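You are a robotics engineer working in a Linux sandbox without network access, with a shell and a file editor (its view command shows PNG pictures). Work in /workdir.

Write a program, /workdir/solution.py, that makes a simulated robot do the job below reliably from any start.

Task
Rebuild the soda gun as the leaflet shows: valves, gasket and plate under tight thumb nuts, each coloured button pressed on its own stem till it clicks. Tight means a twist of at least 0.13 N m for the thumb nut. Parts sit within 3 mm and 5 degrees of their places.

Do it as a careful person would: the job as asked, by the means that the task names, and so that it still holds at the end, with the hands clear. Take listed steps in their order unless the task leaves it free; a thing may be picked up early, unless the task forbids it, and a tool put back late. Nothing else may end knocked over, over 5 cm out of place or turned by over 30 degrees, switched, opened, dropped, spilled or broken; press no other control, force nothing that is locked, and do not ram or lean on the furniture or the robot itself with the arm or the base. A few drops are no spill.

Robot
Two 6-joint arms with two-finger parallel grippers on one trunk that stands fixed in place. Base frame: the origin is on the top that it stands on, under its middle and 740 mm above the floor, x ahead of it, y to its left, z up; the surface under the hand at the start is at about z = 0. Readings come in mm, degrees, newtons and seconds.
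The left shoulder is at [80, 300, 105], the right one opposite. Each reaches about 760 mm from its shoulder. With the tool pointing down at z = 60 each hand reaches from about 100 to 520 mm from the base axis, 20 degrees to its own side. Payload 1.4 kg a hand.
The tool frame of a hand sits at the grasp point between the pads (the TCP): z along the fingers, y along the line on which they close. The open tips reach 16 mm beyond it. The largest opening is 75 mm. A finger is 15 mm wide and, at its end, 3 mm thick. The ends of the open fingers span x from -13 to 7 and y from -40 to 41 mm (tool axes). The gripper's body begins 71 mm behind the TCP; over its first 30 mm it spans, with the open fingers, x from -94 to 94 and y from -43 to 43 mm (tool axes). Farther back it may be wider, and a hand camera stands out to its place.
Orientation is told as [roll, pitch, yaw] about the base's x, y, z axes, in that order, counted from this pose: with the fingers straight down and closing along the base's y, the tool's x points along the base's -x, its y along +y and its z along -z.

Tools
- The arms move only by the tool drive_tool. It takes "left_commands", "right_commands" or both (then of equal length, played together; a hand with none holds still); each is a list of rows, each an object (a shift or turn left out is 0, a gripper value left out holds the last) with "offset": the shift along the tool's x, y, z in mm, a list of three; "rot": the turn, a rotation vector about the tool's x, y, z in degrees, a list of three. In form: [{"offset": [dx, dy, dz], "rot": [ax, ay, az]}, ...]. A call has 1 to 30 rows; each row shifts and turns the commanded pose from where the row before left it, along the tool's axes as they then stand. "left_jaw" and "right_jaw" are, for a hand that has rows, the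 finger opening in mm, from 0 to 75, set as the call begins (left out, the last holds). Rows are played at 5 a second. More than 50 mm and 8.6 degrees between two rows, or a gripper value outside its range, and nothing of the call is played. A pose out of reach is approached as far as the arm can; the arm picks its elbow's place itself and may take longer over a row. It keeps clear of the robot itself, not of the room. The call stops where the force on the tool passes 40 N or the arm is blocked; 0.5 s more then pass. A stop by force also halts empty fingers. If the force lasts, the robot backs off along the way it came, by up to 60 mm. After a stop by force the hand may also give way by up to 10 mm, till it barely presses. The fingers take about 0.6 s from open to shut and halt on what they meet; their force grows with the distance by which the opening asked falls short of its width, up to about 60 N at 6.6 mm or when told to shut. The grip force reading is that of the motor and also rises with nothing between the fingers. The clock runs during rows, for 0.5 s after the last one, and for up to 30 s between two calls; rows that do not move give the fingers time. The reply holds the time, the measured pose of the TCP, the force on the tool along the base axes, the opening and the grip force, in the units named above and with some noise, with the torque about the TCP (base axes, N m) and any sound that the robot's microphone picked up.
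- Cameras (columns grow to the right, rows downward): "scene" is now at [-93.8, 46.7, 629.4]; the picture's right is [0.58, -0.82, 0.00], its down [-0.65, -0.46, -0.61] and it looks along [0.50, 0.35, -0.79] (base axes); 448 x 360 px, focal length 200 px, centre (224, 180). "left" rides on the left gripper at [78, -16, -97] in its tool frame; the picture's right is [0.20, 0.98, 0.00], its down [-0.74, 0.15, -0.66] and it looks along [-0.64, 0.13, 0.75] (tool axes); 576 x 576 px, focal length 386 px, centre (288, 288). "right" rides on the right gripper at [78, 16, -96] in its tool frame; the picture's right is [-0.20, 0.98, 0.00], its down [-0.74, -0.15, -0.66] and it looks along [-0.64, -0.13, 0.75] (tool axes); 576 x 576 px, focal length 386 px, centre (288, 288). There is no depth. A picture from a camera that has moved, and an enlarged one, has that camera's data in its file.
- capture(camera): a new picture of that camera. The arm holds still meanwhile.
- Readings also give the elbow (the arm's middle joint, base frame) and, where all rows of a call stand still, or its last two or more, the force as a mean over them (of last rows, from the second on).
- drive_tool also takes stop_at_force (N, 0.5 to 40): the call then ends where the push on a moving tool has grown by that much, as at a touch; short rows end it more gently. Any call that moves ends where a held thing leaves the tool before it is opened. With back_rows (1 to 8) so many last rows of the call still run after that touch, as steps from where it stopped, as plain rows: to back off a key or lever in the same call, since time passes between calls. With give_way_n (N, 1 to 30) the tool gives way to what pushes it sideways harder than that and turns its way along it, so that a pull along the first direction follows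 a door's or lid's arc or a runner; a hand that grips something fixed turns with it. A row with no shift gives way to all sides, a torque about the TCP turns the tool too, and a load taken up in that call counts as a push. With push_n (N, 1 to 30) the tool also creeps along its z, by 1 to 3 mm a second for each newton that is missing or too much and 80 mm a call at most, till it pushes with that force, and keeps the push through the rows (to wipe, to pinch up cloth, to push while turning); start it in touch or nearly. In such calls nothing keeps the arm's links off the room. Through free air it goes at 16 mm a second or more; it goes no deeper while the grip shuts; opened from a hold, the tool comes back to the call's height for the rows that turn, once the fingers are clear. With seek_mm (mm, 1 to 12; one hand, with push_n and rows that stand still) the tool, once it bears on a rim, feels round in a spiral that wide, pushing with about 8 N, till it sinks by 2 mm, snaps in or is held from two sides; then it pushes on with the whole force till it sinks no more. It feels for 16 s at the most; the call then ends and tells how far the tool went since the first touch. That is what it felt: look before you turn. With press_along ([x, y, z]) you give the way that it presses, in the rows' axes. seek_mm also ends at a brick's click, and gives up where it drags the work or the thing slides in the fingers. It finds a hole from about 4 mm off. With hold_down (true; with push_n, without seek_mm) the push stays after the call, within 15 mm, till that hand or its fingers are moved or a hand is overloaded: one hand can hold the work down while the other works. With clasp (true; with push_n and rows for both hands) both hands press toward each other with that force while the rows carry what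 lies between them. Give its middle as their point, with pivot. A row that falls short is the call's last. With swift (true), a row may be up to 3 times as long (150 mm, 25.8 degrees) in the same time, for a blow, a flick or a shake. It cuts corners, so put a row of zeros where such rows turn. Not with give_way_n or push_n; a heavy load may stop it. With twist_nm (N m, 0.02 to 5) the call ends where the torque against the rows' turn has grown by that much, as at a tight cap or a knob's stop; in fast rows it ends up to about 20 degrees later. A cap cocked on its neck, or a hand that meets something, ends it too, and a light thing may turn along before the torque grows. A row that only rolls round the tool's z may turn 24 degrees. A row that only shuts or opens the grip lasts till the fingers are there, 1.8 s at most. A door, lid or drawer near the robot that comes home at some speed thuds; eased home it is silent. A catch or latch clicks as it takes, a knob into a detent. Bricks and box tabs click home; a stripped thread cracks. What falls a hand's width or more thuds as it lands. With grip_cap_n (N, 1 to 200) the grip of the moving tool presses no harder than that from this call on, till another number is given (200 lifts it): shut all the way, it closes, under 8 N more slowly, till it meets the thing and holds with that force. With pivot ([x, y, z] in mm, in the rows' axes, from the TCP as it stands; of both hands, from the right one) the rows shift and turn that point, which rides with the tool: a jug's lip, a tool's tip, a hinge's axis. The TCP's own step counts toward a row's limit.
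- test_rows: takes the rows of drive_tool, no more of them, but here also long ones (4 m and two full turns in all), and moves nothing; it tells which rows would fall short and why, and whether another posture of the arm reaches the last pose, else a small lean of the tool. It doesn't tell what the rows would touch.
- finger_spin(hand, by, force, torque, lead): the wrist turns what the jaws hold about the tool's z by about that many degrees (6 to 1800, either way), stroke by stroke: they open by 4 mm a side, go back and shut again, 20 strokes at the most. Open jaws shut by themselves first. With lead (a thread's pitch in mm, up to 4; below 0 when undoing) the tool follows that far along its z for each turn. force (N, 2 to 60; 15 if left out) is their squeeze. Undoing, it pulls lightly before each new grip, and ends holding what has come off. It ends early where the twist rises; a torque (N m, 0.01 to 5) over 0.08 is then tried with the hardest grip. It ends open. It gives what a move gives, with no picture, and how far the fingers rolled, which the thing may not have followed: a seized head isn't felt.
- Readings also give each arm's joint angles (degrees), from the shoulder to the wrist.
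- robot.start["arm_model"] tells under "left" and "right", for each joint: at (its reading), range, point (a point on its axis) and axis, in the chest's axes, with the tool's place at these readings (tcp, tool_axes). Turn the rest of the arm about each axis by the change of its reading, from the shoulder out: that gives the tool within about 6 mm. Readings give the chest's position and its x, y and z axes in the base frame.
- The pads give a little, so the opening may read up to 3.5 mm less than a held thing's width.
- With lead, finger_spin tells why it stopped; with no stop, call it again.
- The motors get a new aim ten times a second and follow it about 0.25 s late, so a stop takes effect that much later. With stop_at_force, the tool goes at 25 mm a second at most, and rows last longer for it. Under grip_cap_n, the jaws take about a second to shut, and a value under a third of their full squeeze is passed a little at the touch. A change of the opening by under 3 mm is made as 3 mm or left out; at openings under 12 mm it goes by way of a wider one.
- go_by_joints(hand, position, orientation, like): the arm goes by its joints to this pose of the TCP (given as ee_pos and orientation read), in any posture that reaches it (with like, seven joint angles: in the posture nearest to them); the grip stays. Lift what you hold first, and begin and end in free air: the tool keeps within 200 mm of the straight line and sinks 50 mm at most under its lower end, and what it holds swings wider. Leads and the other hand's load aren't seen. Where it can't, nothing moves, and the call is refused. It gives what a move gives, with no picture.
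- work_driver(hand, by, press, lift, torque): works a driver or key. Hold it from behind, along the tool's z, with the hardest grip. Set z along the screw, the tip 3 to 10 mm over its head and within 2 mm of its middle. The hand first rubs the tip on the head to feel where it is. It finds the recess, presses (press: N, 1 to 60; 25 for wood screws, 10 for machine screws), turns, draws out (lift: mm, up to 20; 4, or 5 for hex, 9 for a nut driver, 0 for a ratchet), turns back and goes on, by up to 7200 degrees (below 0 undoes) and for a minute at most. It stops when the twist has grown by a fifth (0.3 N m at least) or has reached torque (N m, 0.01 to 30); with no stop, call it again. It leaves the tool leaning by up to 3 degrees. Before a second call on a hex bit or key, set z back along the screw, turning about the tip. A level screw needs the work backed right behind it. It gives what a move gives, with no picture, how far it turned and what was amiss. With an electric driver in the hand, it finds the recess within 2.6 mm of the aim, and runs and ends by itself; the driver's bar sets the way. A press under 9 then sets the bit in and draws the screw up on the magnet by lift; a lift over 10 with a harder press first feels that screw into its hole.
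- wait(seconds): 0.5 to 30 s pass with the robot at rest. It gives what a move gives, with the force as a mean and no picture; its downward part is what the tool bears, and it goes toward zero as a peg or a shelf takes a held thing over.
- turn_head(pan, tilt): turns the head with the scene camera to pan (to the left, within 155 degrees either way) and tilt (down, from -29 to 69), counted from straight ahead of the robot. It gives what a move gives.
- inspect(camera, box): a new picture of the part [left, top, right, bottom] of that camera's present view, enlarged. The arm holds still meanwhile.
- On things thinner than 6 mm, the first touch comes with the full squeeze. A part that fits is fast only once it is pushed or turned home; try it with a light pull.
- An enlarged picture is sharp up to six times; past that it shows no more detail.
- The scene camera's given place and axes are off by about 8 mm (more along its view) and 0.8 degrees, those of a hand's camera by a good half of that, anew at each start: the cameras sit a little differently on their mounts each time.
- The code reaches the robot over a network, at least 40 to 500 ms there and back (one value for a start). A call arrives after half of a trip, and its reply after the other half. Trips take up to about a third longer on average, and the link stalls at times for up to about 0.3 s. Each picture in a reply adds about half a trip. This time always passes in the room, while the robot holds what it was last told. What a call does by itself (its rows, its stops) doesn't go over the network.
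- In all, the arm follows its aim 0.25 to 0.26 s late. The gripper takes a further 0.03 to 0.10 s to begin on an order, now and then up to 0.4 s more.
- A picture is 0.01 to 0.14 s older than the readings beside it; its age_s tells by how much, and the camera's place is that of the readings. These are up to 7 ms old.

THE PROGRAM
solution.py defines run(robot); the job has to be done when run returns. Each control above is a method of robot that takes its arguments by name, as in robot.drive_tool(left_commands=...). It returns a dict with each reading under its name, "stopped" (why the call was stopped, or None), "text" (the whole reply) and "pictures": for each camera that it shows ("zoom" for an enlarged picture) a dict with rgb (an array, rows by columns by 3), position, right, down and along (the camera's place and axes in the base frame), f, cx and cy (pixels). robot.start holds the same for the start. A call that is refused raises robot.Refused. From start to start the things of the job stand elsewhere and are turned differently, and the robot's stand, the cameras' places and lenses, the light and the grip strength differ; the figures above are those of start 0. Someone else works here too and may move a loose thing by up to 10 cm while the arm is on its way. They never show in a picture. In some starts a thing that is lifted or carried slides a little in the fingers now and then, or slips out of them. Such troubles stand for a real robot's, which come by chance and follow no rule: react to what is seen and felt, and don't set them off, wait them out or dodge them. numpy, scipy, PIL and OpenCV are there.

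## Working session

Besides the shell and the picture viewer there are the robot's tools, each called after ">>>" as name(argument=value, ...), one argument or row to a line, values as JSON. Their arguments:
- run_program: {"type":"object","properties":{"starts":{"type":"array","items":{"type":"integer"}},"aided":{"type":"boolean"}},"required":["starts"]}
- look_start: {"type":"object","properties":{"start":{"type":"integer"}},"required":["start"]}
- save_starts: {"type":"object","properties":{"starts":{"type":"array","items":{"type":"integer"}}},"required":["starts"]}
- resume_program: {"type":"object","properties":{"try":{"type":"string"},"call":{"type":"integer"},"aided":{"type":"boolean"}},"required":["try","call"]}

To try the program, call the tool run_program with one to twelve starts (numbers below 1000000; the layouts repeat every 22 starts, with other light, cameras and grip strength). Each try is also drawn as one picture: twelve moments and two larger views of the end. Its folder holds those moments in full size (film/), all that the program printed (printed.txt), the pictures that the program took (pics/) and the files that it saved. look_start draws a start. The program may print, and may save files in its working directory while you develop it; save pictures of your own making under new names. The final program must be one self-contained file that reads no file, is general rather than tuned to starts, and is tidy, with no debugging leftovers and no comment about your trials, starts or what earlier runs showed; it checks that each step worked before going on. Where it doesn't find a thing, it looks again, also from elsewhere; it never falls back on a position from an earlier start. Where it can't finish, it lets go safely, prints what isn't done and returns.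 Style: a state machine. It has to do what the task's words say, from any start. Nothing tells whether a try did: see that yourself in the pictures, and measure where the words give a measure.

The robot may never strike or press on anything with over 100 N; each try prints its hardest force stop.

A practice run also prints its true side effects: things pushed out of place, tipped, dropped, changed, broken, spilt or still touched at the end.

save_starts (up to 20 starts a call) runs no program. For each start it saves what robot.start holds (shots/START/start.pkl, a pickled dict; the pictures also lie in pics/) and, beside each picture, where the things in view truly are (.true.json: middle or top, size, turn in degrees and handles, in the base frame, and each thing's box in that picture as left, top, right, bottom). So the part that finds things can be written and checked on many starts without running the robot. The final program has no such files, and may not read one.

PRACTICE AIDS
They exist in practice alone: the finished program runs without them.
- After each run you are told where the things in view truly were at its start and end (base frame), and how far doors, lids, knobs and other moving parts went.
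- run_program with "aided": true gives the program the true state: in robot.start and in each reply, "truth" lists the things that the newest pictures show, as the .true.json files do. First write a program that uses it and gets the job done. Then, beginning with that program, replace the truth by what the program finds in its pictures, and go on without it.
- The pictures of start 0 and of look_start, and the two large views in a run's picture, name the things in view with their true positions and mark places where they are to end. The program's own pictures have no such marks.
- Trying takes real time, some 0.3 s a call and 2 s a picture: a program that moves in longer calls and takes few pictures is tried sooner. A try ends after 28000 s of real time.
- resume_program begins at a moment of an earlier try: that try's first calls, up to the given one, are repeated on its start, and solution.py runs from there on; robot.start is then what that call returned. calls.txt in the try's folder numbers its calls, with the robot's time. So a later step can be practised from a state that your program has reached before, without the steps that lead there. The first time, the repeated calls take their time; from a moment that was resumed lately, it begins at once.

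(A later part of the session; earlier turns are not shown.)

View /workdir/out/a.png

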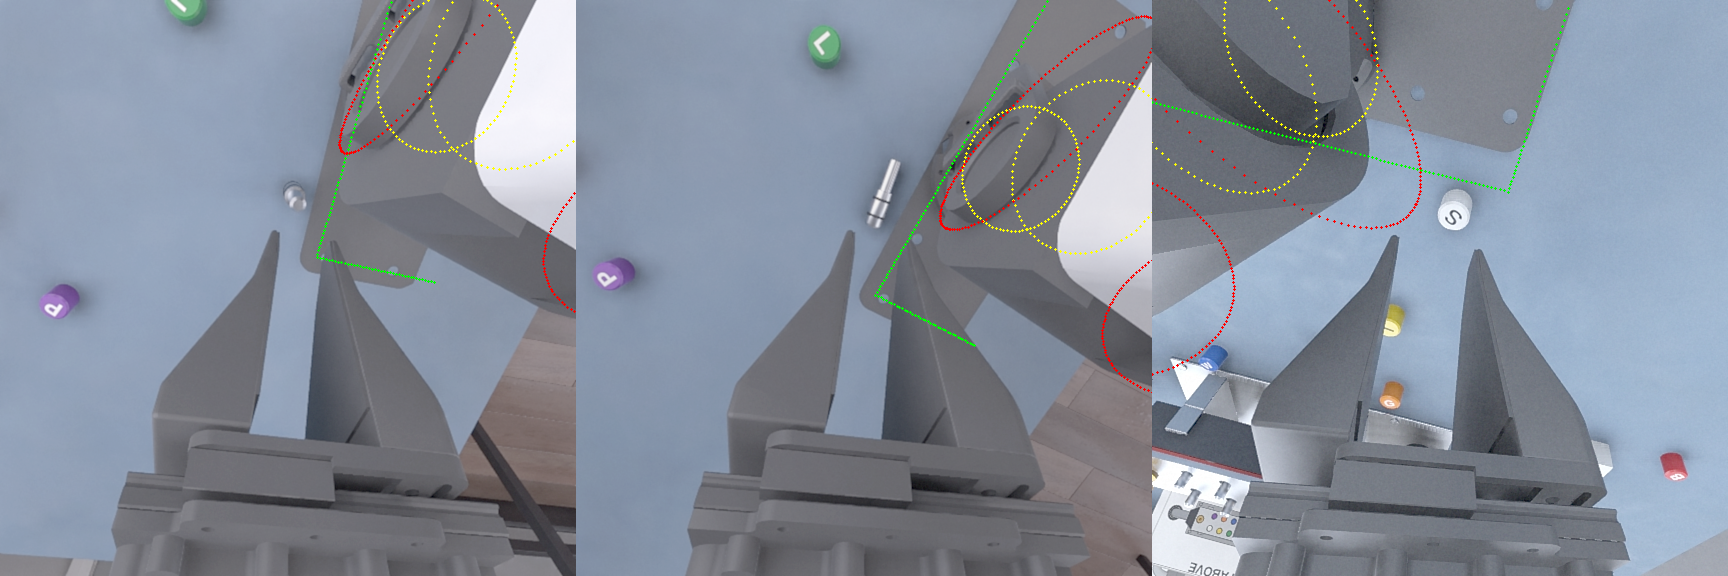

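```bash
cd /workdir; wc -l src/*.py dev/*.py; cat dev/build.sh; cat src/a_geometry.py src/b_arm.py
```

```text
   152 src/a_geometry.py
   288 src/b_arm.py
   243 src/c_view.py
   360 src/d_parts.py
   219 src/e_bench.py
   265 src/f_finder.py
   194 src/g_planner.py
   291 src/h_job.py
    44 dev/ba1.py
    48 dev/ba2.py
    81 dev/cal1.py
    24 dev/cal2.py
    40 dev/data.py
    31 dev/e1.py
    20 dev/e2.py
    36 dev/e3.py
    20 dev/e4.py
    31 dev/fing.py
    89 dev/harness.py
    35 dev/head.py
    76 dev/head2.py
    40 dev/kin.py
     7 dev/l.py
    26 dev/lib.py
    15 dev/mont.py
    25 dev/p1.py
    10 dev/p2.py
    13 dev/p3.py
     9 dev/sheet.py
    22 dev/t.py
    15 dev/t1.py
    20 dev/t10.py
    20 dev/t11.py
    15 dev/t12.py
    17 dev/t2.py
     7 dev/t3.py
    14 dev/t4.py
    15 dev/t5.py
    10 dev/t6.py
     6 dev/t7.py
     5 dev/t8.py
    15 dev/t9.py
    15 dev/tr.py
    12 dev/v.py
     8 dev/x1.py
    14 dev/x2.py
    28 dev/x3.py
    41 dev/x4.py
    41 dev/x5.py
    24 dev/x6.py
    19 dev/x7.py
    48 dev/x8.py
    10 dev/x9.py
  3173 total
#!/bin/bash
cd /workdir; for f in src/[a-y]_*.py; do sed -e :a -e '/^\n*$/{$d;N;ba' -e '}' $f; echo; echo; done > solution.py
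cat dev/harness.py "$@" >> solution.py; python3 -m py_compile solution.py && rm -rf __pycache__
"""Rebuilds the soda gun with the left arm: valves, gasket, plate, thumb nuts and buttons.

Lengths are in mm, angles in degrees and poses are 4 x 4 matrices. The arm's readings are some
millimetres and degrees off, so the program first calibrates arm and hand camera on the holes of
the gun, the gasket and the plate. All places are then told in that calibrated frame, in which
the table is the plane z = 0.
"""
import heapq
import itertools
from contextlib import suppress
from dataclasses import dataclass, replace
from functools import cache, cached_property

import cv2
import numpy as np
from numpy.lib.stride_tricks import sliding_window_view
from scipy import ndimage
from scipy.optimize import least_squares
from scipy.spatial import ConvexHull
from scipy.spatial.transform import Rotation

# ---------------------------------------------------------------------------------- geometry

UP = np.array([0.0, 0.0, 1.0])
FINGERS_DOWN = np.diag([-1.0, 1.0, -1.0])


def turn(vector):
    """The rotation matrix of a rotation vector."""
    return cv2.Rodrigues(np.radians(np.array(vector, float)))[0]


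def turn_of(rotation):
    """The rotation vector of a rotation matrix."""
    return Rotation.from_matrix(rotation).as_rotvec(degrees=True)


def frame(rotation=None, origin=(0, 0, 0)):
    pose = np.eye(4)
    pose[:3, 3] = origin
    if rotation is not None:
        pose[:3, :3] = rotation
    return pose


def flat_frame(x, y, yaw, z=0.0):
    return frame(turn(UP * yaw), (x, y, z))


def inverse(pose):
    return frame(pose[:3, :3].T, -pose[:3, :3].T @ pose[:3, 3])


def carried(pose, points):
    """Points of the pose's frame, told in the frame that the pose is told in."""
    return np.asarray(points, float) @ pose[:3, :3].T + pose[:3, 3]


def shifted(pose, offset):
    return frame(pose[:3, :3], pose[:3, 3] + offset)


def turned(pose, vector, pivot):
    rotation = turn(vector)
    return frame(rotation @ pose[:3, :3], pivot + rotation @ (pose[:3, 3] - pivot))


def tool_pose(point, yaw, pitch=0.0):
    """A pose of the tool. A negative pitch swings the fingers away from the camera's side."""
    return frame(turn(UP * yaw) @ turn([0, pitch, 0]) @ FINGERS_DOWN, point)


def bearing(vector):
    return np.degrees(np.arctan2(vector[1], vector[0]))


def heading(angle):
    return np.array([np.cos(np.radians(angle)), np.sin(np.radians(angle)), 0.0])


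def wrapped(angle, period=360):
    return (angle + period / 2) % period - period / 2


def length(vectors):
    return np.linalg.norm(vectors, axis=-1)


def unit(vectors):
    return vectors / (length(vectors)[..., None] + 1e-12)


def box(*spans):
    """The corners of a box with these spans along x, y and z."""
    return np.array(list(itertools.product(*spans)), float)


def loft(*sections):
    """The corners of a body with these cross sections: y, half the width, bottom and top."""
    return np.concatenate([box((-half, half), [y], (low, high)) for y, half, low, high in sections])


class Solid:
    """A convex obstacle."""

    def __init__(self, corners):
        self.corners = corners
        self.planes = np.unique(ConvexHull(corners).equations.round(5), axis=0)
        self.low, self.high = corners.min(axis=0), corners.max(axis=0)

    def distance(self, points):
        return (points @ self.planes[:, :3].T + self.planes[:, 3]).max(axis=-1)

    def hides(self, eye, points):
        """For each point, whether the solid lies between it and the eye."""
        here, there = (np.atleast_2d(p) @ self.planes[:, :3].T + self.planes[:, 3] for p in (points, eye))
        crossing = here / (here - there + 1e-9)
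        enter = np.where(here > 0, np.where(there > 0, 2, crossing), 0).max(axis=1)
        return enter < np.where((here <= 0) & (there > 0), crossing, 1).min(axis=1)


def clearance(solids, points, margins=0.0, enough=12.0):
    """The least room that the points have beyond their margins, as far as it matters."""
    margins = np.broadcast_to(margins, len(points))
    low, high = (points - margins[:, None]).T, (points + margins[:, None]).T
    lowest, highest, least = low.min(axis=1), high.max(axis=1), enough
    for solid in solids:
        if np.all(lowest < solid.high + enough) and np.all(highest > solid.low - enough):
            near = low[2] < solid.high[2] + enough
            least = min(least, (solid.distance(points[near]) - margins[near]).min())
    return least


def in_sight(solids, eye, points):
    """For each point, whether the eye sees it past the solids."""
    points = np.atleast_2d(points)
    low, high = np.minimum(points.min(axis=0), eye), np.maximum(points.max(axis=0), eye)
    seen = np.ones(len(points), bool)
    for solid in solids:
        if (low < solid.high).all() and (high > solid.low).all():
            seen &= ~solid.hides(eye, points)
    return seen


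class Trouble(Exception):
    """A step has not worked."""


class Slip(Trouble):
    """What the hand held is no longer in it."""


# --------------------------------------------------------------------------------------- arm

class Arm:
    """The left arm's kinematics, and the errors that lie between its readings and the truth."""

    JOINTS = [0, 1, 3, 4, 5, 6]
    PLAY_WIDTH = 0.12
    STRAIGHTEST = 28
    # Each group of errors: what to expect, and how far off that may be.
    ERRORS = {
        "mount shift": ([0, 0, 0], [4, 4, 5]),
        "mount turn": ([0, 0, 0], [0.5, 0.5, 0.5]),
        "offset": ([0, 0, 0, 0, 0, 0], [0.01, 0.6, 0.6, 3, 2, 2]),
        "sag": ([0, 0.11, 0.24, 0.17, 0.47, 0], [0.01, 0.08, 0.1, 0.1, 0.2, 0.01]),
        "play": ([0.12, 0, 0, 0, 0.05, 0.03], [0.05, 0.02, 0.02, 0.02, 0.04, 0.04]),
        "base tilt": ([0, 0], [0.5, 0.8]),
        "base height": ([0], [10]),
    }

    def __init__(self, start):
        model = start["arm_model"]["left"]
        chest = frame(np.array(start["chest axes"]).T, start["chest position"])
        self.home = np.array(model["at"])[self.JOINTS]
        self.limits = np.array(model["range"], float)[self.JOINTS]
        self.points = carried(chest, model["point"])[self.JOINTS]
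        self.axes = unit(np.array(model["axis"])[self.JOINTS] @ chest[:3, :3].T)
        self.tool = chest @ frame(turn(turn_of(np.array(model["tool_axes"]).T)), model["tcp"])
        self.foot = self.points[0] * [1, 1, 0]
        self.given_mount = inverse(read_pose(start)) @ camera_pose(start["pictures"]["left"])
        self.expected, self.spread = (
            np.concatenate([group[k] for group in self.ERRORS.values()]) for k in (0, 1))
        self.set_errors(self.expected)

    def set_errors(self, values):
        self.values = np.array(values, float)
        ends = np.cumsum([len(group[0]) for group in self.ERRORS.values()])
        self.error = error = dict(zip(self.ERRORS, np.split(self.values, ends[:-1])))
        self.mount = shifted(turned(self.given_mount, error["mount turn"], self.given_mount[:3, 3]),
                             error["mount shift"])
        self.base = shifted(turned(frame(), [*error["base tilt"], 0], self.foot),
                            UP * error["base height"])

    def chain(self, joints):
        """The tool's pose, and a point and the axis of each joint."""
        pose, points, axes = frame(), [], []
        for point, axis, angle in zip(self.points, self.axes, joints - self.home):
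            points.append(carried(pose, point))
            axes.append(pose[:3, :3] @ axis)
            rotation = turn(axis * angle)
            pose = pose @ frame(rotation, point - rotation @ point)
        return pose @ self.tool, np.array(points), np.array(axes)

    def pose(self, joints):
        return self.chain(joints)[0]

    def azimuth(self, point):
        return bearing(point - self.foot)

    def solve(self, pose):
        """The joint angles that give the pose, or None if it is too far away."""
        azimuth = self.azimuth(carried(pose, [-44, 0, -131]))
        spin = wrapped(bearing(pose[:3, 1]) - 90 - azimuth)
        joints = np.array([-azimuth, 26, 90, 60, 90, spin])
        for _ in range(25):
            now, points, axes = self.chain(joints)
            miss = np.r_[pose[:3, 3] - now[:3, 3], turn_of(pose[:3, :3] @ now[:3, :3].T)]
            if np.abs(miss).max() < 2e-3:
                return joints
            slope = np.vstack([np.radians(np.cross(axes, now[:3, 3] - points).T), axes.T])
            step = np.linalg.solve(slope.T @ slope + 1e-3 * np.eye(6), slope.T @ miss)
            joints = joints + step * min(1, 25 / np.abs(step).max())
        return None

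    def bend(self, joints, slack):
        """By how much the links stand off the motors' readings."""
        tool, points, axes = self.chain(joints)
        hand = carried(tool, [0, 0, -110])
        weights = [hand, 0.45 * points[2] + 0.25 * points[3] + 0.3 * hand,
                   (points[3] + hand) / 2, hand, hand, points[5]]
        levers = np.sum(np.cross(weights - points, -UP) * axes, axis=1) / 100
        return self.error["offset"] + self.error["sag"] * levers - self.error["play"] * slack

    def true_pose(self, joints, slack):
        return self.base @ self.pose(joints + self.bend(joints, slack))

    def joints_for(self, pose, slack=0.0, margin=2.0):
        """The readings at which the tool truly has that pose, or None if it is out of reach."""
        links = self.solve(inverse(self.base) @ pose)
        if links is None:
            return None
        joints = links - self.bend(links - self.error["offset"], slack)
        inside = (joints > self.limits[:, 0] + margin) & (joints < self.limits[:, 1] - margin)
        return joints if inside.all() and joints[2] > self.STRAIGHTEST + 3 * margin else None

    def leeway(self, joints):
        """About how far the hand is from where the robot would stop it short of its own arm."""
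        pose, points, _ = self.chain(joints)
        skin, gaps = carried(pose, hand_points(20)[0][::12]), []
        for start, end, radius in ((points[1], points[2], 40), (self.foot, self.foot + 100 * UP, 62)):
            shares = np.clip((skin - start) @ (end - start) / length(end - start) ** 2, 0, 1)
            gaps.append(length(skin - start - np.outer(shares, end - start)).min() - radius)
        return min(gaps)

    def within_reach(self, pose):
        """The pose, with the fingers swung outward as far as the reach demands."""
        across = np.cross(heading(self.azimuth(pose[:3, 3])), UP)
        for lean in range(0, 60, 3):
            leaning = turned(pose, across * lean, pose[:3, 3])
            if self.joints_for(leaning) is not None:
                return leaning
        raise Trouble("a place is out of reach")


def read_pose(reply):
    rotation = Rotation.from_euler("xyz", reply["left_orientation"], degrees=True).as_matrix()
    return frame(rotation @ FINGERS_DOWN, reply["left_ee_pos"])


def camera_pose(picture):
    axes = np.array([picture["right"], picture["down"], picture["along"]]).T
    return frame(turn(turn_of(axes)), picture["position"])


def row_between(start, goal):
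    step = inverse(start) @ goal
    return {"offset": step[:3, 3].tolist(), "rot": turn_of(step[:3, :3]).tolist()}


class Hand:
    """Moves the left hand to true poses and takes its camera's pictures."""

    ROW_SHIFT, ROW_TURN, ROWS = 45.0, 8.0, 30

    def __init__(self, robot):
        self.robot = robot
        self.arm = Arm(robot.start)
        self.reply = robot.start
        self.joints = self.arm.solve(read_pose(robot.start))
        self.command = self.joints
        self.slack = np.zeros(6)
        self.droop = 0.0
        self.held_width = None
        self.clicked = False

    @property
    def pose(self):
        return self.arm.true_pose(self.joints, self.slack)

    @property
    def aim(self):
        return self.arm.true_pose(self.command, self.slack)

    @property
    def opening(self):
        return self.reply["left_opening"]

    @property
    def overdrive(self):
        """How far the aim lies below what the hand bears on. Each mm presses by about 0.6 N."""
        return (self.pose - self.aim)[2, 3] + self.droop

    def update(self, reading):
        joints = self.arm.solve(reading)
        self.slack = np.clip(self.slack + (joints - self.joints) / Arm.PLAY_WIDTH, -1, 1)
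        self.joints = joints

    def note(self, reply, command=None):
        """Takes in a reply. Without a command, the robot is taken to aim where it stands."""
        self.reply = reply
        self.update(read_pose(reply))
        self.command = self.joints if command is None else command
        self.clicked |= any(sound in str(reply.get("heard")) for sound in ("snap", "click"))
        if self.held_width and (self.opening < self.held_width / 2 or "left the tool" in reply["text"]):
            self.held_width = None
            raise Slip("a part has slipped out of the hand")

    def rows(self, path):
        """The rows that lead through these joint angles, each with the angles that it ends at."""
        rows, start = [], self.command
        for goal in path:
            for count in itertools.count(1):
                stages = np.linspace(start, goal, count + 1)
                poses = [self.arm.pose(joints) for joints in stages]
                leg = [row_between(a, b) for a, b in zip(poses, poses[1:])]
                if all(length(row["offset"]) < self.ROW_SHIFT and length(row["rot"]) < self.ROW_TURN
                       for row in leg):
                    break
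            rows += zip(leg, stages[1:])
            start = goal
        return rows

    def play(self, path, **options):
        """Drives through these joint angles. Tells whether it got to the end."""
        rows = self.rows(path)
        for first in range(0, len(rows), self.ROWS):
            batch = rows[first:first + self.ROWS]
            reply = self.robot.drive_tool(left_commands=[row for row, _ in batch], **options)
            cut = bool(reply["stopped"]) or "out of reach" in reply["text"]
            self.note(reply, None if cut else batch[-1][1])
            if cut:
                return False
        return True

    def joints_for(self, pose):
        joints = self.arm.joints_for(pose, self.slack, margin=0.3)
        if joints is None:
            raise Trouble("a place is out of reach")
        return joints

    def straight(self, start, goal, step):
        """The joint angles along a straight line."""
        shift = goal[:3, 3] - start[:3, 3]
        swing = turn_of(goal[:3, :3] @ start[:3, :3].T)
        count = int(max(1, np.ceil(length(shift) / step), np.ceil(length(swing) / 7)))
        return [self.joints_for(shifted(turned(start, swing * part, start[:3, 3]), shift * part))
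                for part in np.arange(1, count + 1) / count]

    def allows(self, path):
        """Whether the robot would drive through these joint angles without meeting itself."""
        picks = np.unique(np.linspace(0, len(path) - 1, self.ROWS).round().astype(int))
        poses = [self.arm.pose(joints) for joints in [self.command] + [path[k] for k in picks]]
        rows = [row_between(a, b) for a, b in zip(poses, poses[1:])]
        return "fall short" not in self.robot.test_rows(left_commands=rows)["text"]

    def fly(self, path, **options):
        """Drives through free air, where the arm comes to rest near the place that it aims at."""
        if not self.play(path + path[-1:], **options):
            raise Trouble("the arm was held up on its way")
        if length((self.arm.pose(self.command) - self.arm.pose(self.joints))[:3, 3]) > 8:
            self.command = self.joints

    def settle(self, goal, within=0.3):
        """Makes up for the softness and friction of the joints, in free air."""
        for attempt in range(8):
            if length((self.pose - goal)[:3, 3] * [1, 1, 0.5]) < within * (1 + attempt / 4):
                break
            if length((self.aim - self.pose)[:3, 3]) > 16:
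                raise Trouble("something is in the hand's way")
            self.play([self.command + self.joints_for(goal) - self.joints] * 2)
        self.droop = (self.aim - self.pose)[2, 3]

    def nudge(self, shift, step=4.0, rest=2, **options):
        """Shifts the aim, also beyond what the hand can follow."""
        path = self.straight(self.aim, shifted(self.aim, shift), step)
        return self.play(path + path[-1:] * rest, **options)

    def ease(self):
        """Takes the aim back to the hand's height, so that it no longer presses."""
        self.nudge(UP * self.overdrive, step=8)

    def move(self, goal, step=20.0, rest=1, **options):
        """Shifts the aim by the way from the hand to the goal. Tells whether nothing stopped it."""
        path = [joints + self.command - self.joints for joints in self.straight(self.pose, goal, step)]
        return self.play(path + path[-1:] * rest, **options)

    def reach(self, goal, within=0.6):
        """Goes straight and slowly to a pose in free air, and comes to rest there."""
        self.move(goal, step=max(length((goal - self.pose)[:3, 3]) / 4, 4))
        self.settle(goal, within)

    def grip(self, width, force):
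        self.play([self.command] * (6 + int(width / 15)), left_jaw=0, grip_cap_n=force)
        if not -3.6 < self.opening - width < 3.5:
            raise Trouble("the jaws have not caught the part")
        self.held_width, self.clicked = width, False

    def release(self, opening):
        self.held_width = None
        self.play([self.command] * 3, left_jaw=opening)

    def look(self, point=None, width=None):
        """A picture; given a point, an enlarged one of that many mm around it."""
        if point is None:
            picture = self.robot.capture(camera="left")["pictures"]["left"]
        else:
            whole = self.robot.start["pictures"]["left"]
            size = whole["rgb"].shape[1::-1]
            seen = carried(inverse(self.pose @ self.arm.mount), point)
            half = np.clip(whole["f"] * width / 2 / max(seen[2], 1), min(size) / 12, min(size) / 2)
            middle = seen[:2] / max(seen[2], 1) * whole["f"] + [whole["cx"], whole["cy"]]
            middle = np.clip(middle, half, np.subtract(size, half))
            corner = np.floor(middle - half).astype(int).tolist()
            box = corner + [value + int(2 * half) for value in corner]
            picture = self.robot.inspect(camera="left", box=box)["pictures"]["zoom"]
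        self.update(camera_pose(picture) @ inverse(self.arm.given_mount))
        return View(picture, self.arm, self.joints, self.slack, self.opening)
```

```bash
cd /workdir; cat src/c_view.py src/d_parts.py
```

```text
# ---------------------------------------------------------------------------------- pictures

class View:
    """A picture of the hand camera, with the place that it was truly taken from."""

    def __init__(self, picture, arm, joints, slack, opening):
        self.rgb = np.asarray(picture["rgb"], np.uint8)
        self.focal = picture["f"]
        self.centre = np.array([picture["cx"], picture["cy"]]) - 0.5
        self.joints, self.slack, self.opening = joints, slack, opening
        self.place(arm)

    def place(self, arm):
        self.tool = arm.true_pose(self.joints, self.slack)
        self.camera = self.tool @ arm.mount
        self.eye = self.camera[:3, 3]

    @cached_property
    def rims(self):
        return hole_rims(self)

    def pixels(self, points):
        seen = (np.asarray(points, float) - self.eye) @ self.camera[:3, :3]
        return seen[..., :2] / np.maximum(seen[..., 2:], 1) * self.focal + self.centre

    def sights(self, pixels):
        """The directions, in the camera's axes, in which these pixels look."""
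        flat = (np.asarray(pixels, float) - self.centre) / self.focal
        return np.concatenate([flat, np.ones_like(flat[..., :1])], axis=-1)

    def on_level(self, pixels, height):
        rays = self.sights(pixels) @ self.camera[:3, :3].T
        return self.eye + rays * (height - self.eye[2]) / np.minimum(rays[..., 2:], -1e-3)

    def scale(self, point):
        """Pixels per mm at that point."""
        return self.focal / np.maximum((point - self.eye) @ self.camera[:3, 2], 1)

    def inside(self, pixels, margin=2):
        size = np.array(self.rgb.shape[1::-1])
        return np.all((pixels >= margin) & (pixels <= size - 1 - margin), axis=-1)


def sample(image, pixels):
    """The picture's values at these places between its pixels."""
    pixels = np.asarray(pixels, np.float32)
    flat = pixels.reshape(-1, 2)
    padded = np.pad(flat, ((0, -len(flat) % 1024), (0, 0))).reshape(-1, 1024, 2)
    values = cv2.remap(np.asarray(image, np.float32), padded, None, cv2.INTER_LINEAR,
                       borderMode=cv2.BORDER_REPLICATE)
    return values.reshape(-1, *image.shape[2:])[:len(flat)].reshape(
        pixels.shape[:-1] + image.shape[2:])


def peak_places(profiles, steps):
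    """Where each row has its peak, between the steps."""
    k = np.clip(profiles.argmax(axis=1), 1, len(steps) - 2)
    before, at, after = (profiles[np.arange(len(k)), k + d] for d in (-1, 0, 1))
    between = np.clip(0.5 * (before - after) / np.minimum(before - 2 * at + after, -1e-9), -1, 1)
    return steps[k] + between * (steps[1] - steps[0])


def ellipse_of(points):
    """The best ellipse's middle, half axes and directions, and how far the points stray from it."""
    middle, size, angle = cv2.fitEllipse(points.astype(np.float32))
    half, axes = np.maximum(np.array(size) / 2, 0.1), turn(UP * angle)[:2, :2]
    stray = (length((points - middle) @ axes / half) - 1).std() * half.min()
    return np.array(middle), half, axes, stray


def circle_of(points):
    """The middle and radius of the best circle through points of one level."""
    flat = points[:, :2] - points[0, :2]
    fit = np.linalg.lstsq(np.c_[2 * flat, np.ones(len(flat))], (flat ** 2).sum(1), rcond=None)[0]
    return points[0] + [fit[0], fit[1], 0], length(flat - fit[:2]).mean()


def hole_rims(view, widest=45):
    """The rims of all round, dark holes, as pixels."""
    red = view.rgb[..., 0].astype(np.float32)
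    smooth = cv2.GaussianBlur(red, (0, 0), 0.8)
    around = cv2.morphologyEx(smooth, cv2.MORPH_CLOSE, np.ones((widest, widest), np.uint8))
    ring = np.array([heading(angle)[:2] for angle in np.arange(32) * 360 / 32])
    steps = np.arange(-2.5, 3.6, 0.25)
    rims = []
    for share in (0.3, 0.55, 0.75):
        dark = cv2.morphologyEx((smooth < share * around).astype(np.uint8), cv2.MORPH_OPEN,
                                np.ones((2, 2), np.uint8))
        for outline in cv2.findContours(dark, cv2.RETR_LIST, cv2.CHAIN_APPROX_NONE)[0]:
            points = outline[:, 0].astype(float)
            if not (14 < len(points) < 4.5 * widest and view.inside(points).all()):
                continue
            middle, half, axes, stray = ellipse_of(points)
            if not (stray < 0.5 + half.min() / 100 and half.min() > 2
                    and half.max() < 2.6 * half.min()):
                continue
            points, normals = middle + (ring * half) @ axes.T, unit((ring / half) @ axes.T)
            profiles = sample(red, points[:, None] + normals[:, None] * steps[:, None])
            slopes = ndimage.gaussian_filter1d(profiles, 2, axis=1, order=1, mode="nearest")
            points = points + normals * peak_places(slopes, steps)[:, None]
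            middle, half, _, stray = ellipse_of(points)
            if stray < 0.3 + half.min() / 100 and all(length(middle - rim.mean(0)) > 4 for rim in rims):
                rims.append(points)
    return rims


def hole_grid(across, along):
    return np.array([[x * across, y * along, 0] for x in (0.5, -0.5) for y in (1.5, 0.5, -0.5, -1.5)])


BORES = hole_grid(30, 28)
STUDS = np.array([[0, 76, 0], [0, -76, 0]], float)


@dataclass(eq=False)
class Panel:
    """A thing that is known by two rows of four holes in its top. Its own y runs along the rows."""
    name: str
    holes: np.ndarray
    radius: float
    top: float
    steadiness: float
    pose: np.ndarray = None

    @property
    def footing(self):
        """Its pose, taken down to the table."""
        return shifted(self.pose, -UP * self.top)

    def circles(self, view):
        """The middles and radii of those rims in a picture that can be holes of this thing."""
        circles = []
        for rim in view.rims:
            points = view.on_level(rim, self.top)
            middle, radius = circle_of(points)
            red, green, _ = np.median(sample(view.rgb, view.pixels(1.6 * points - 0.6 * middle)), axis=0)
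            if 0.55 < radius / self.radius < 1.4 and (red > 1.6 * green) == (self.name == "gasket"):
                circles.append([*middle, radius])
        return np.reshape(circles, (-1, 4))

    def discover(self, views, least=8, scale_error=0.17):
        """Pairs of a hole and where it is seen, if the pictures show enough of the pattern."""
        circles = np.concatenate([self.circles(view) for view in views])
        middles, radii = circles[:, :3], circles[:, 3]
        along, across = length(self.holes[1] - self.holes[2]), length(self.holes[2] - self.holes[6])
        gaps, best = length(middles[:, None] - middles), []
        for a, b in np.argwhere(np.abs(np.log(gaps / along + 1e-9)) < scale_error):
            scale = gaps[a, b] / along
            for c in np.flatnonzero(np.abs(gaps[a] / across / scale - 1) < scale_error):
                ahead, aside = middles[b] - middles[a], middles[c] - middles[a]
                if np.cross(unit(ahead), unit(aside))[2] < 0.96:
                    continue
                grid = [middles[a] + i * ahead + j * aside for j in (0, 1) for i in (2, 1, 0, -1)]
                misses = length(np.array(grid)[:, None] - middles)[::1 if ahead[1] > 0 else -1]
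                found = [(hole, miss.argmin()) for hole, miss in zip(self.holes, misses) if miss.min() < 3]
                size = np.median([radii[k] for _, k in found]) / self.radius / scale
                if len(found) > max(len(best), least - 1) and abs(np.log(size)) < 0.15:
                    best = [(hole, middles[k]) for hole, k in found]
        return best

    def recognise(self, view, within=3.0):
        """Pairs of a hole and where it is seen, for the holes that are about where they were."""
        middles = self.circles(view)[:, :3]
        gaps = length(middles[:, None] - carried(self.pose, self.holes))
        return [(self.holes[gap.argmin()], middle)
                for middle, gap in zip(middles, gaps) if gap.min() < within]

    def sighting(self, view, pairs):
        holes, middles = (np.array(points) for points in zip(*pairs))
        return view, self, holes, view.sights(view.pixels(middles))


def pose_from(pairs):
    """The flat pose that brings the first points of the pairs onto the second ones."""
    own, seen = (np.array(points) for points in zip(*pairs))
    a, b = own - own.mean(0), seen - seen.mean(0)
    rotation = turn(UP * bearing([np.sum(a * b), np.cross(a, b)[:, 2].sum()]))
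    return frame(rotation, seen.mean(0) - rotation @ own.mean(0))


def tint(rgb):
    """A colour without its brightness: the logarithms of red and of green over blue."""
    return np.log((rgb[..., :2] + 3.0) / (rgb[..., 2:] + 3.0))


def bluer(colour, other):
    return np.all(tint(colour)[..., 0] < tint(other)[..., 0] - 0.11)


def fingertip(view, side):
    """The pixel of a fingertip that stands out against the bare table, or None."""
    rgb = cv2.GaussianBlur(view.rgb.astype(np.float32), (0, 0), 1.0)
    expected = carried(view.tool, fingertip_place(side, view.opening))
    ahead = unit(view.pixels(expected + view.tool[:3, 2]) - view.pixels(expected))
    level = cv2.threshold(rgb[..., 2].astype(np.uint8), 0, 1, cv2.THRESH_OTSU)[0]
    labels, _ = ndimage.label(rgb[..., 2] < level)
    if not labels[-1].any():
        return None
    finger = labels == np.bincount(labels[-1][labels[-1] > 0]).argmax()
    points = np.argwhere(finger)[:, ::-1].astype(float)
    depth = ((points @ ahead).max() - points @ ahead) / view.scale(expected)
    tip = points[depth < 0.4].mean(0)
    width = np.ptp(points[depth < 3] @ [ahead[1], -ahead[0]]) / view.scale(expected)
    beyond = tip + 2 * view.scale(expected) * (ahead @ [turn(UP * a)[:2, :2] for a in (-80, 0, 80)])
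    on_table = bluer(sample(rgb, beyond), np.median(rgb[finger], axis=0))
    return tip if on_table and 2.5 < width < 7 and view.inside(tip, 20) else None


def fingertip_place(side, opening):
    return np.array([4.55, side * (opening / 2 + 1.8) - 0.25, 15.9])


def calibrate(arm, sightings, tips):
    """Fits the arm's errors and the panels' poses to the holes and fingertips that were seen.

    A sighting is (view, panel, holes, sights); a tip is (place on the hand, sight).
    """
    views, panels = (list(dict.fromkeys(sighting[k] for sighting in sightings)) for k in (0, 1))

    def apply(values):
        arm.set_errors(values[:len(arm.expected)])
        for panel, flat in zip(panels, values[len(arm.expected):].reshape(-1, 3)):
            panel.pose = flat_frame(*flat, panel.top)

    def misses(values):
        apply(values)
        result = []
        for view in views:
            view.place(arm)
        for view, panel, holes, sights in sightings:
            seen = carried(inverse(view.camera) @ panel.pose, holes)
            miss = seen[:, :2] - sights[:, :2] * seen[:, 2:]
            result += [(miss - miss.mean(0)).ravel() / panel.steadiness, miss.mean(0) / 0.25]
        for place, sight in tips:
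            seen = carried(inverse(arm.mount), place)
            result.append((seen[:2] - sight[:2] * seen[2]) / 0.1)
        result = np.concatenate(result)
        return np.r_[result / (1 + (result / 3) ** 2) ** 0.25, (arm.values - arm.expected) / arm.spread]

    start = np.r_[arm.values, np.ravel([[*p.pose[:2, 3], bearing(p.pose[:3, 0])] for p in panels])]
    misses(least_squares(misses, start, x_scale="jac", max_nfev=25, ftol=1e-4).x)


# ------------------------------------------------------------------------------------- parts

@dataclass
class Grip:
    """How a part is held: its width there, the height over its foot, and the force.

    The overhang is how far the fingertips may come down on what the part rests on.
    """
    width: float
    height: float
    force: float
    overhang: float = 0.0


@dataclass(eq=False)
class Shape:
    """A round part: its outline as (radius, height) from the foot up, and the edges that show.

    The clarity is the share of these edges that a picture commonly brings out.
    """
    name: str
    outline: list
    circles: list
    sides: list
    clarity: float = 0.88
    grip: Grip = None

    @property
    def height(self):
        return self.outline[-1][1]

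    @property
    def radius(self):
        return max(radius for radius, _ in self.outline)

    @property
    def frame_width(self):
        """How many mm a close picture of it should span."""
        return 45 + self.height * 0.7

    def corners(self):
        return np.array([radius * heading(angle) + UP * height
                         for radius, height in self.outline for angle in range(0, 360, 30)])

    def flipped(self, pose):
        return pose @ frame(turn([0, 180, 0]), UP * self.height)

    def nearest(self, pose, target):
        """The pose at the target that takes the least turn from this one."""
        axis = np.cross(pose[:3, 2], target[:3, 2])
        swing = unit(axis) * bearing([pose[:3, 2] @ target[:3, 2], length(axis)])
        return frame(turn(swing) @ pose[:3, :3], target[:3, 3])

    def resting(self, middle, level, tilt, yaw=0.0):
        """The pose in which it stands (tilt 0), lies (90) or stands upside down (180) there."""
        rotation = turn(UP * yaw) @ turn([0, tilt, 0])
        height = self.radius if tilt == 90 else self.height / 2
        return frame(rotation, np.r_[middle[:2], level + height] - rotation[:, 2] * self.height / 2)

    def contains(self, points):
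        radii, heights = np.transpose(self.outline)
        return length(points[..., :2]) < np.interp(points[..., 2], heights, radii, 0, 0) - 0.12

    def edges(self, pose, eye, spacing):
        """Points of the edges that are seen from the eye, and the edges' directions there."""
        eye = carried(inverse(pose), eye)
        points, directions = [], []
        for radius, height in self.circles:
            around = np.linspace(0, 2 * np.pi, int(2 * np.pi * radius / spacing) + 4, endpoint=False)
            cos, sin = np.cos(around), np.sin(around)
            points.append(np.c_[radius * cos, radius * sin, np.full(len(around), height)])
            directions.append(np.c_[-sin, cos, 0 * sin])
        for (radius, low, high), side in itertools.product(self.sides, (-1, 1)):
            grazing = np.degrees(np.arccos(radius / max(length(eye[:2]), radius)))
            heights = np.arange(low, high, spacing)
            points.append(radius * heading(bearing(eye) + side * grazing) + heights[:, None] * UP)
            directions.append(np.tile(UP, (len(heights), 1)))
        points, directions = np.concatenate(points), np.concatenate(directions)
        steps = np.array([0.5, 1, 2, 3, 4.5, 6, 8, 11, 14, 18, 23])
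        seen = ~self.contains(points[:, None] + unit(eye - points)[:, None] * steps[:, None]).any(1)
        return carried(pose, points[seen]), directions[seen] @ pose[:3, :3].T


SPOOL = Shape("valve", [(3.3, 0), (4.8, 1.6), (4.8, 19), (3.5, 19.01), (3.5, 35.6), (2.3, 37)],
              [(3.3, -0.3), (4.8, 1.4), (4.95, 4.9), (4.85, 6.35), (4.95, 13.9), (4.85, 15.35), (4.8, 19.05),
               (3.5, 19.2), (3.5, 35.6), (2.3, 37)], [(4.8, 1.6, 19), (3.5, 19, 35.6)],
              0.63, Grip(7, 31, 40))
BUTTON = Shape("button", [(7.5, 0), (7.5, 13), (6.5, 14)],
               [(3.7, 0), (7.5, 0), (7.5, 13), (6.5, 14)], [(7.5, 0, 13)], grip=Grip(15, 10.5, 50))
NUT = Shape("thumb nut", [(8, 0), (8, 3), (7, 5), (7, 7), (10, 8), (10, 19), (9, 20)],
            [(2.8, 0), (8, 0), (8, 3), (9, 20), (2.8, 20)], [(10.1, 8, 19)],
            grip=Grip(20, 15, 40))
ROUND = [SPOOL, BUTTON, NUT]
# What the parts go into or onto, each told from its top.
BORE = Shape("bore", [(0, -0.01), (0, 0)], [(5.3, 0)], [])
HOLE = Shape("hole", [(0, -0.01), (0, 0)], [(4.5, 0)], [])
STEM = Shape("stem", [(3.5, -11), (3.5, -1.4), (2.3, 0)], [(3.5, -1.4), (2.3, 0)], [(3.5, -10, -1.4)], 0.7)
STUD = Shape("stud", [(2.5, -13), (2.5, -1.5), (1.5, 0)], [(2.5, -1.5), (1.5, 0)], [(2.5, -12, -1.5)], 0.7)


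@dataclass(eq=False)
class Pattern:
    """Round marks at the places of the bores, which are found and fitted as one thing."""
    mark: Shape
    height: float = 0.0
    clarity: float = 0.8

    def edges(self, pose, eye, spacing):
        edges = [self.mark.edges(pose @ frame(None, place + UP * self.height), eye, spacing)
                 for place in BORES]
        return tuple(map(np.concatenate, zip(*edges)))


@dataclass(eq=False)
class Sheet(Pattern):
    """The gasket or the plate. Its own y runs along it."""
    name: str = ""
    grip: Grip = None
    frame_width = 150

    def corners(self):
        return surface(box((-28.5, 28.5), (-89, 89), (0, self.height)), 15)

    def nearest(self, pose, target):
        return target @ flat_frame(0, 0, 0 if pose[:3, 0] @ target[:3, 0] > 0 else 180)

    def edges(self, pose, eye, spacing):
        points, directions = super().edges(pose, eye, spacing)
        sides = carried(pose, box((-28.5, 28.5), np.arange(-56, 56, 1.5 * spacing), [self.height]))
        return np.r_[points, sides], np.r_[directions, np.tile(pose[:3, 1], (len(sides), 1))]


GASKET = Sheet(HOLE, 2.5, 0.7, "gasket", Grip(57, 1.2, 15, 5))
PLATE = Sheet(HOLE, 4.0, 0.7, "plate", Grip(57, 2, 45, 5))

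# The buttons' colours beside the table's, as logarithms: red over green, green over blue, and
# brightness. Then how much each of these varies with the light.
COLOURS = {"white": ((0.13, 0.12, 0.32), (0.04, 0.04, 0.15)),
           "yellow": ((0.26, 0.61, 0.28), (0.05, 0.18, 0.18)),
           "green": ((-0.32, 0.33, -0.18), (0.1, 0.1, 0.15)),
           "brown": ((0.21, 0.08, -0.33), (0.08, 0.09, 0.14)),
           "purple": ((0.27, -0.31, -0.2), (0.09, 0.09, 0.15)),
           "orange": ((0.57, 0.48, 0.29), (0.08, 0.17, 0.16)),
           "blue": ((-0.15, -0.29, -0.07), (0.08, 0.09, 0.15)),
           "red": ((0.75, 0.06, 0.15), (0.17, 0.05, 0.15))}

# The finger's outline, from its tip up: z, the x of its two edges, and its thickness.
FINGER = [(14.5, -5, 5.5, 3), (9, -10, 7, 4), (-2, -19, 7.5, 6), (-13, -30, 7.5, 7.5),
          (-32, -46, 8, 14), (-44, -64, 9, 18), (-55, -94, 10, 21), (-71, -94, 10, 21)]
# Rack, wrist and camera, in the tool's frame.
HAND_BLOCKS = [box((-94, 13), (-45, 45), (-101, -71)), box((-82, -6), (-38, 38), (-240, -101)),
               box((58, 112), (-42, 12), (-135, -108)), box((72, 96), (-40, 10), (-108, -83))]


def hand_pieces(opening):
    """The corners of the hand's convex pieces, in the tool's frame."""
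    pieces = list(HAND_BLOCKS)
    for side, ends in itertools.product((-1, 1), zip(FINGER, FINGER[1:])):
        pieces.append(np.array([[x, side * (opening / 2 + y), z] for z, far, near, thickness in ends
                                for x in (far, near) for y in (0, thickness)]))
    return pieces


def surface(corners, spacing):
    """Points on the faces of a piece with eight corners."""
    grid = corners.reshape(2, 2, 2, 3)
    for axis in range(3):
        ends = np.moveaxis(grid, axis, 0)
        grid = np.linspace(*ends, int(np.ceil(length(ends[1] - ends[0]).max() / spacing)) + 1, axis=axis)
    outer = np.ones(grid.shape[:3], bool)
    outer[1:-1, 1:-1, 1:-1] = False
    return grid[outer]


@cache
def hand_points(opening):
    """Points all over the hand, and the room that each of them should have."""
    points = np.concatenate([surface(piece, 2.5 + length(piece.mean(axis=0)) / 13)
                             for piece in hand_pieces(opening)])
    return points, 0.4 + length(points - [0, 0, 8]) / 25


def paint(view, pieces, margin):
    """The pixels that convex pieces cover, with a margin in mm."""
    mask = np.zeros(view.rgb.shape[:2], np.uint8)
    for corners in pieces:
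        ends = np.array(list(itertools.combinations(corners, 2)))
        points = np.linspace(ends[:, 0], ends[:, 1], 12).reshape(-1, 3)
        points = points[(points - view.eye) @ view.camera[:3, 2] > 15]
        if len(points) > 2:
            hull = cv2.convexHull(np.clip(view.pixels(points), -2e4, 2e4).astype(np.int32))
            cv2.fillConvexPoly(mask, hull, 1)
            cv2.polylines(mask, [hull], True, 1, int(2 * margin * view.scale(points).min()) + 1)
    return mask > 0


class Edges:
    """Finds and fits parts by the edges in a picture, wherever the hand doesn't cover it."""

    def __init__(self, view, solids=()):
        self.view, self.solids = view, list(solids)
        hand = [carried(view.tool, piece) for piece in hand_pieces(view.opening)[4:]]
        hand.append(carried(view.tool, hand_pieces(0)[0]))
        self.free = ~paint(view, hand, 0.7 if view.focal > 800 else 1.5)
        tones = self.tones()
        across, down = (cv2.Sobel(tones, -1, *order) / 8 for order in ((1, 0), (0, 1)))
        self.grain = 2.5 * np.sqrt(np.median((across ** 2 + down ** 2).sum(2))) + 0.01
        xx, yy, xy = (cv2.GaussianBlur(product.sum(2), (0, 0), 0.6)
                      for product in (across ** 2, down ** 2, across * down))
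        field = np.dstack([xx - yy, 2 * xy]) * (self.free / (xx + yy + self.grain ** 2))[..., None]
        self.layers = np.dstack([field, self.free]).astype(np.float32)

    def tones(self):
        return cv2.GaussianBlur(np.sqrt(self.view.rgb.astype(np.float32) + 4), (0, 0),
                                0.7 + self.view.focal / 3000)

    def busyness(self):
        """How much each pixel's surroundings show edges of more than one direction."""
        strength = length(self.layers[..., :2])
        strong = self.layers[..., :2] * (strength ** 2)[..., None]
        width = 6 * self.view.focal / 386
        return (cv2.GaussianBlur(strength ** 3, (0, 0), width)
                - length(cv2.GaussianBlur(strong, (0, 0), width)))

    def outline(self, shape, pose):
        """Points of a part's edges, their pixels, and the edges' normals, as long as they show."""
        spacing = max(0.6, 1.3 / self.view.scale(pose[:3, 3]))
        points, directions = shape.edges(pose, self.view.eye, spacing)
        pixels = self.view.pixels(points)
        along = (self.view.pixels(points + 0.01 * directions) - pixels) * 100 / self.view.scale(pose[:3, 3])
        along *= in_sight(self.solids, self.view.eye, points + 0.5 * UP)[:, None] + 1e-6
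        return points, pixels, along[:, ::-1] * [1, -1]

    def search(self, shape, pose, reach):
        """Slides a part over its level by up to that many mm. Gives the best pose and its score."""
        view = self.view
        _, pixels, normals = self.outline(shape, pose)
        middle = carried(pose, UP * shape.height / 2)
        stride = max(1, int(view.scale(middle) / 4))
        half = int(reach * view.scale(middle) / stride) * stride
        pixels = np.clip(np.rint(pixels), -half - 1, np.add(view.rgb.shape[1::-1], half)).astype(int)
        corner = pixels.min(axis=0) - half
        patch = cv2.warpAffine(self.layers, np.c_[np.eye(2), -corner],
                               (pixels.max(axis=0) + half + 1 - corner).tolist(), flags=cv2.INTER_NEAREST)
        windows = sliding_window_view(patch, (2 * half + 1,) * 2, axis=(0, 1))[..., ::stride, ::stride]
        columns, rows = (pixels - corner - half).T
        windows = windows[rows, columns]
        doubled = np.c_[normals[:, 0] ** 2 - normals[:, 1] ** 2, 2 * normals.prod(axis=1)]
        weights = length(doubled)
        scores = (np.tensordot(doubled.astype(np.float32), windows[:, :2], 2)
                  / np.maximum(np.tensordot(weights, windows[:, 2], 1),
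                               max(0.7 * weights.sum(), 0.2 * len(weights))))
        slide = np.array(np.unravel_index(scores.argmax(), scores.shape))[::-1] * stride - half
        shift = view.on_level(view.pixels(middle) + slide, middle[2]) - middle
        return shifted(pose, shift), float(scores.max()) / shape.clarity

    def fit(self, shape, pose, spread, axes=None):
        """Refines a part's pose. The spread tells how far it may shift and turn along the axes."""
        view, axes = self.view, np.eye(3) if axes is None else axes
        middle = carried(pose, UP * shape.height / 2)
        scale, change, tones = view.scale(middle), np.zeros(6), self.tones()

        def moved(by):
            return shifted(turned(pose, axes @ by[3:], middle), axes @ by[:3])

        for reach in (0.7, 0.5, 0.35, 0.25, 0.25):
            points, pixels, normals = self.outline(shape, moved(change))
            shares, normals = length(normals), unit(normals)
            steps = np.linspace(-1, 1, 21) * max(reach * scale, 2)
            places = pixels[:, None] + normals[:, None] * steps[:, None]
            ahead, behind = (sample(tones, places + k * normals[:, None]) for k in (0.5, -0.5))
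            slopes = length(ahead - behind)
            nearness = np.exp(-0.5 * (steps / steps[-1]) ** 2 * (reach > 0.3))
            offsets = peak_places(slopes * nearness, steps)
            strength = slopes.max(1) ** 2 / (slopes.max(1) ** 2 + (2 * self.grain) ** 2)
            usable = view.inside(pixels) & (sample(self.free, places).min(1) > 0.99)
            weights = usable * shares * strength * (np.abs(offsets) < 0.9 * steps[-1])
            own = carried(inverse(moved(change)), points)
            slope = np.transpose([((view.pixels(carried(moved(change + 0.01 * step), own)) - pixels)
                                   * normals).sum(1) / 0.01 for step in np.eye(6)])
            step, tolerance = np.zeros(6), max(0.07 * scale, 0.35)
            for width in (4, 2, 1):
                trust = weights / (1 + ((offsets - slope @ step) / tolerance / width) ** 2)
                trust /= (2 * tolerance) ** 2
                step = np.linalg.solve(slope.T @ (slope * trust[:, None]) + np.diag(1 / np.square(spread)),
                                       slope.T @ (trust * offsets) - change / np.square(spread))
            change += step
        return moved(change), self.search(shape, moved(change), 0)[1]

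    def locate(self, shape, poses, reach, spread, axes=None):
        """The refined pose and the score of the one among these poses that fits best."""
        pose = max((self.search(shape, pose, reach) for pose in poses), key=lambda found: found[1])[0]
        return self.fit(shape, pose, spread, axes)


def colour_gap(colour, name):
    mean, spread = COLOURS[name]
    return np.sum(((colour - mean) / spread) ** 2 + 2 * np.log(spread))


@dataclass(eq=False)
class Part:
    """A part where it was last seen, or where it was put. Its pose is that of its foot."""
    shape: Shape
    pose: np.ndarray
    score: float = 1.0
    colour: np.ndarray = None
    attempts: int = 0

    @property
    def kind(self):
        if self.shape is not BUTTON or self.colour is None:
            return self.shape.name
        return min(COLOURS, key=lambda name: colour_gap(self.colour, name)) + " button"

    @property
    def middle(self):
        return carried(self.pose, UP * self.shape.height / 2)

    @property
    def axis(self):
        """Points along its axis."""
        return carried(self.pose, np.outer(np.linspace(0.05, 0.95, 7) * self.shape.height, UP))

    @property
    def tilt(self):
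        return np.degrees(np.arccos(np.clip(self.pose[2, 2], -1, 1)))

    @property
    def lying(self):
        return 45 < self.tilt < 135

    @cached_property
    def solid(self):
        return Solid(carried(self.pose, self.shape.corners()))


@dataclass(eq=False)
class Seat:
    """Where a part belongs, with the pose that it rests in there.

    On its way down, the part's foot meets the mark at the depth above that pose.
    """
    kind: str
    shape: Shape
    pose: np.ndarray
    depth: float
    mark: Shape = None
    fast: bool = False
    done: bool = False

    @property
    def rim(self):
        return shifted(self.pose, UP * self.depth)

    def bears(self, part):
        offset = (part.pose - self.pose)[:3, 3]
        return part.shape is self.shape and length(offset * [1, 1, 0.45]) < 3.2 and part.tilt < 12
```

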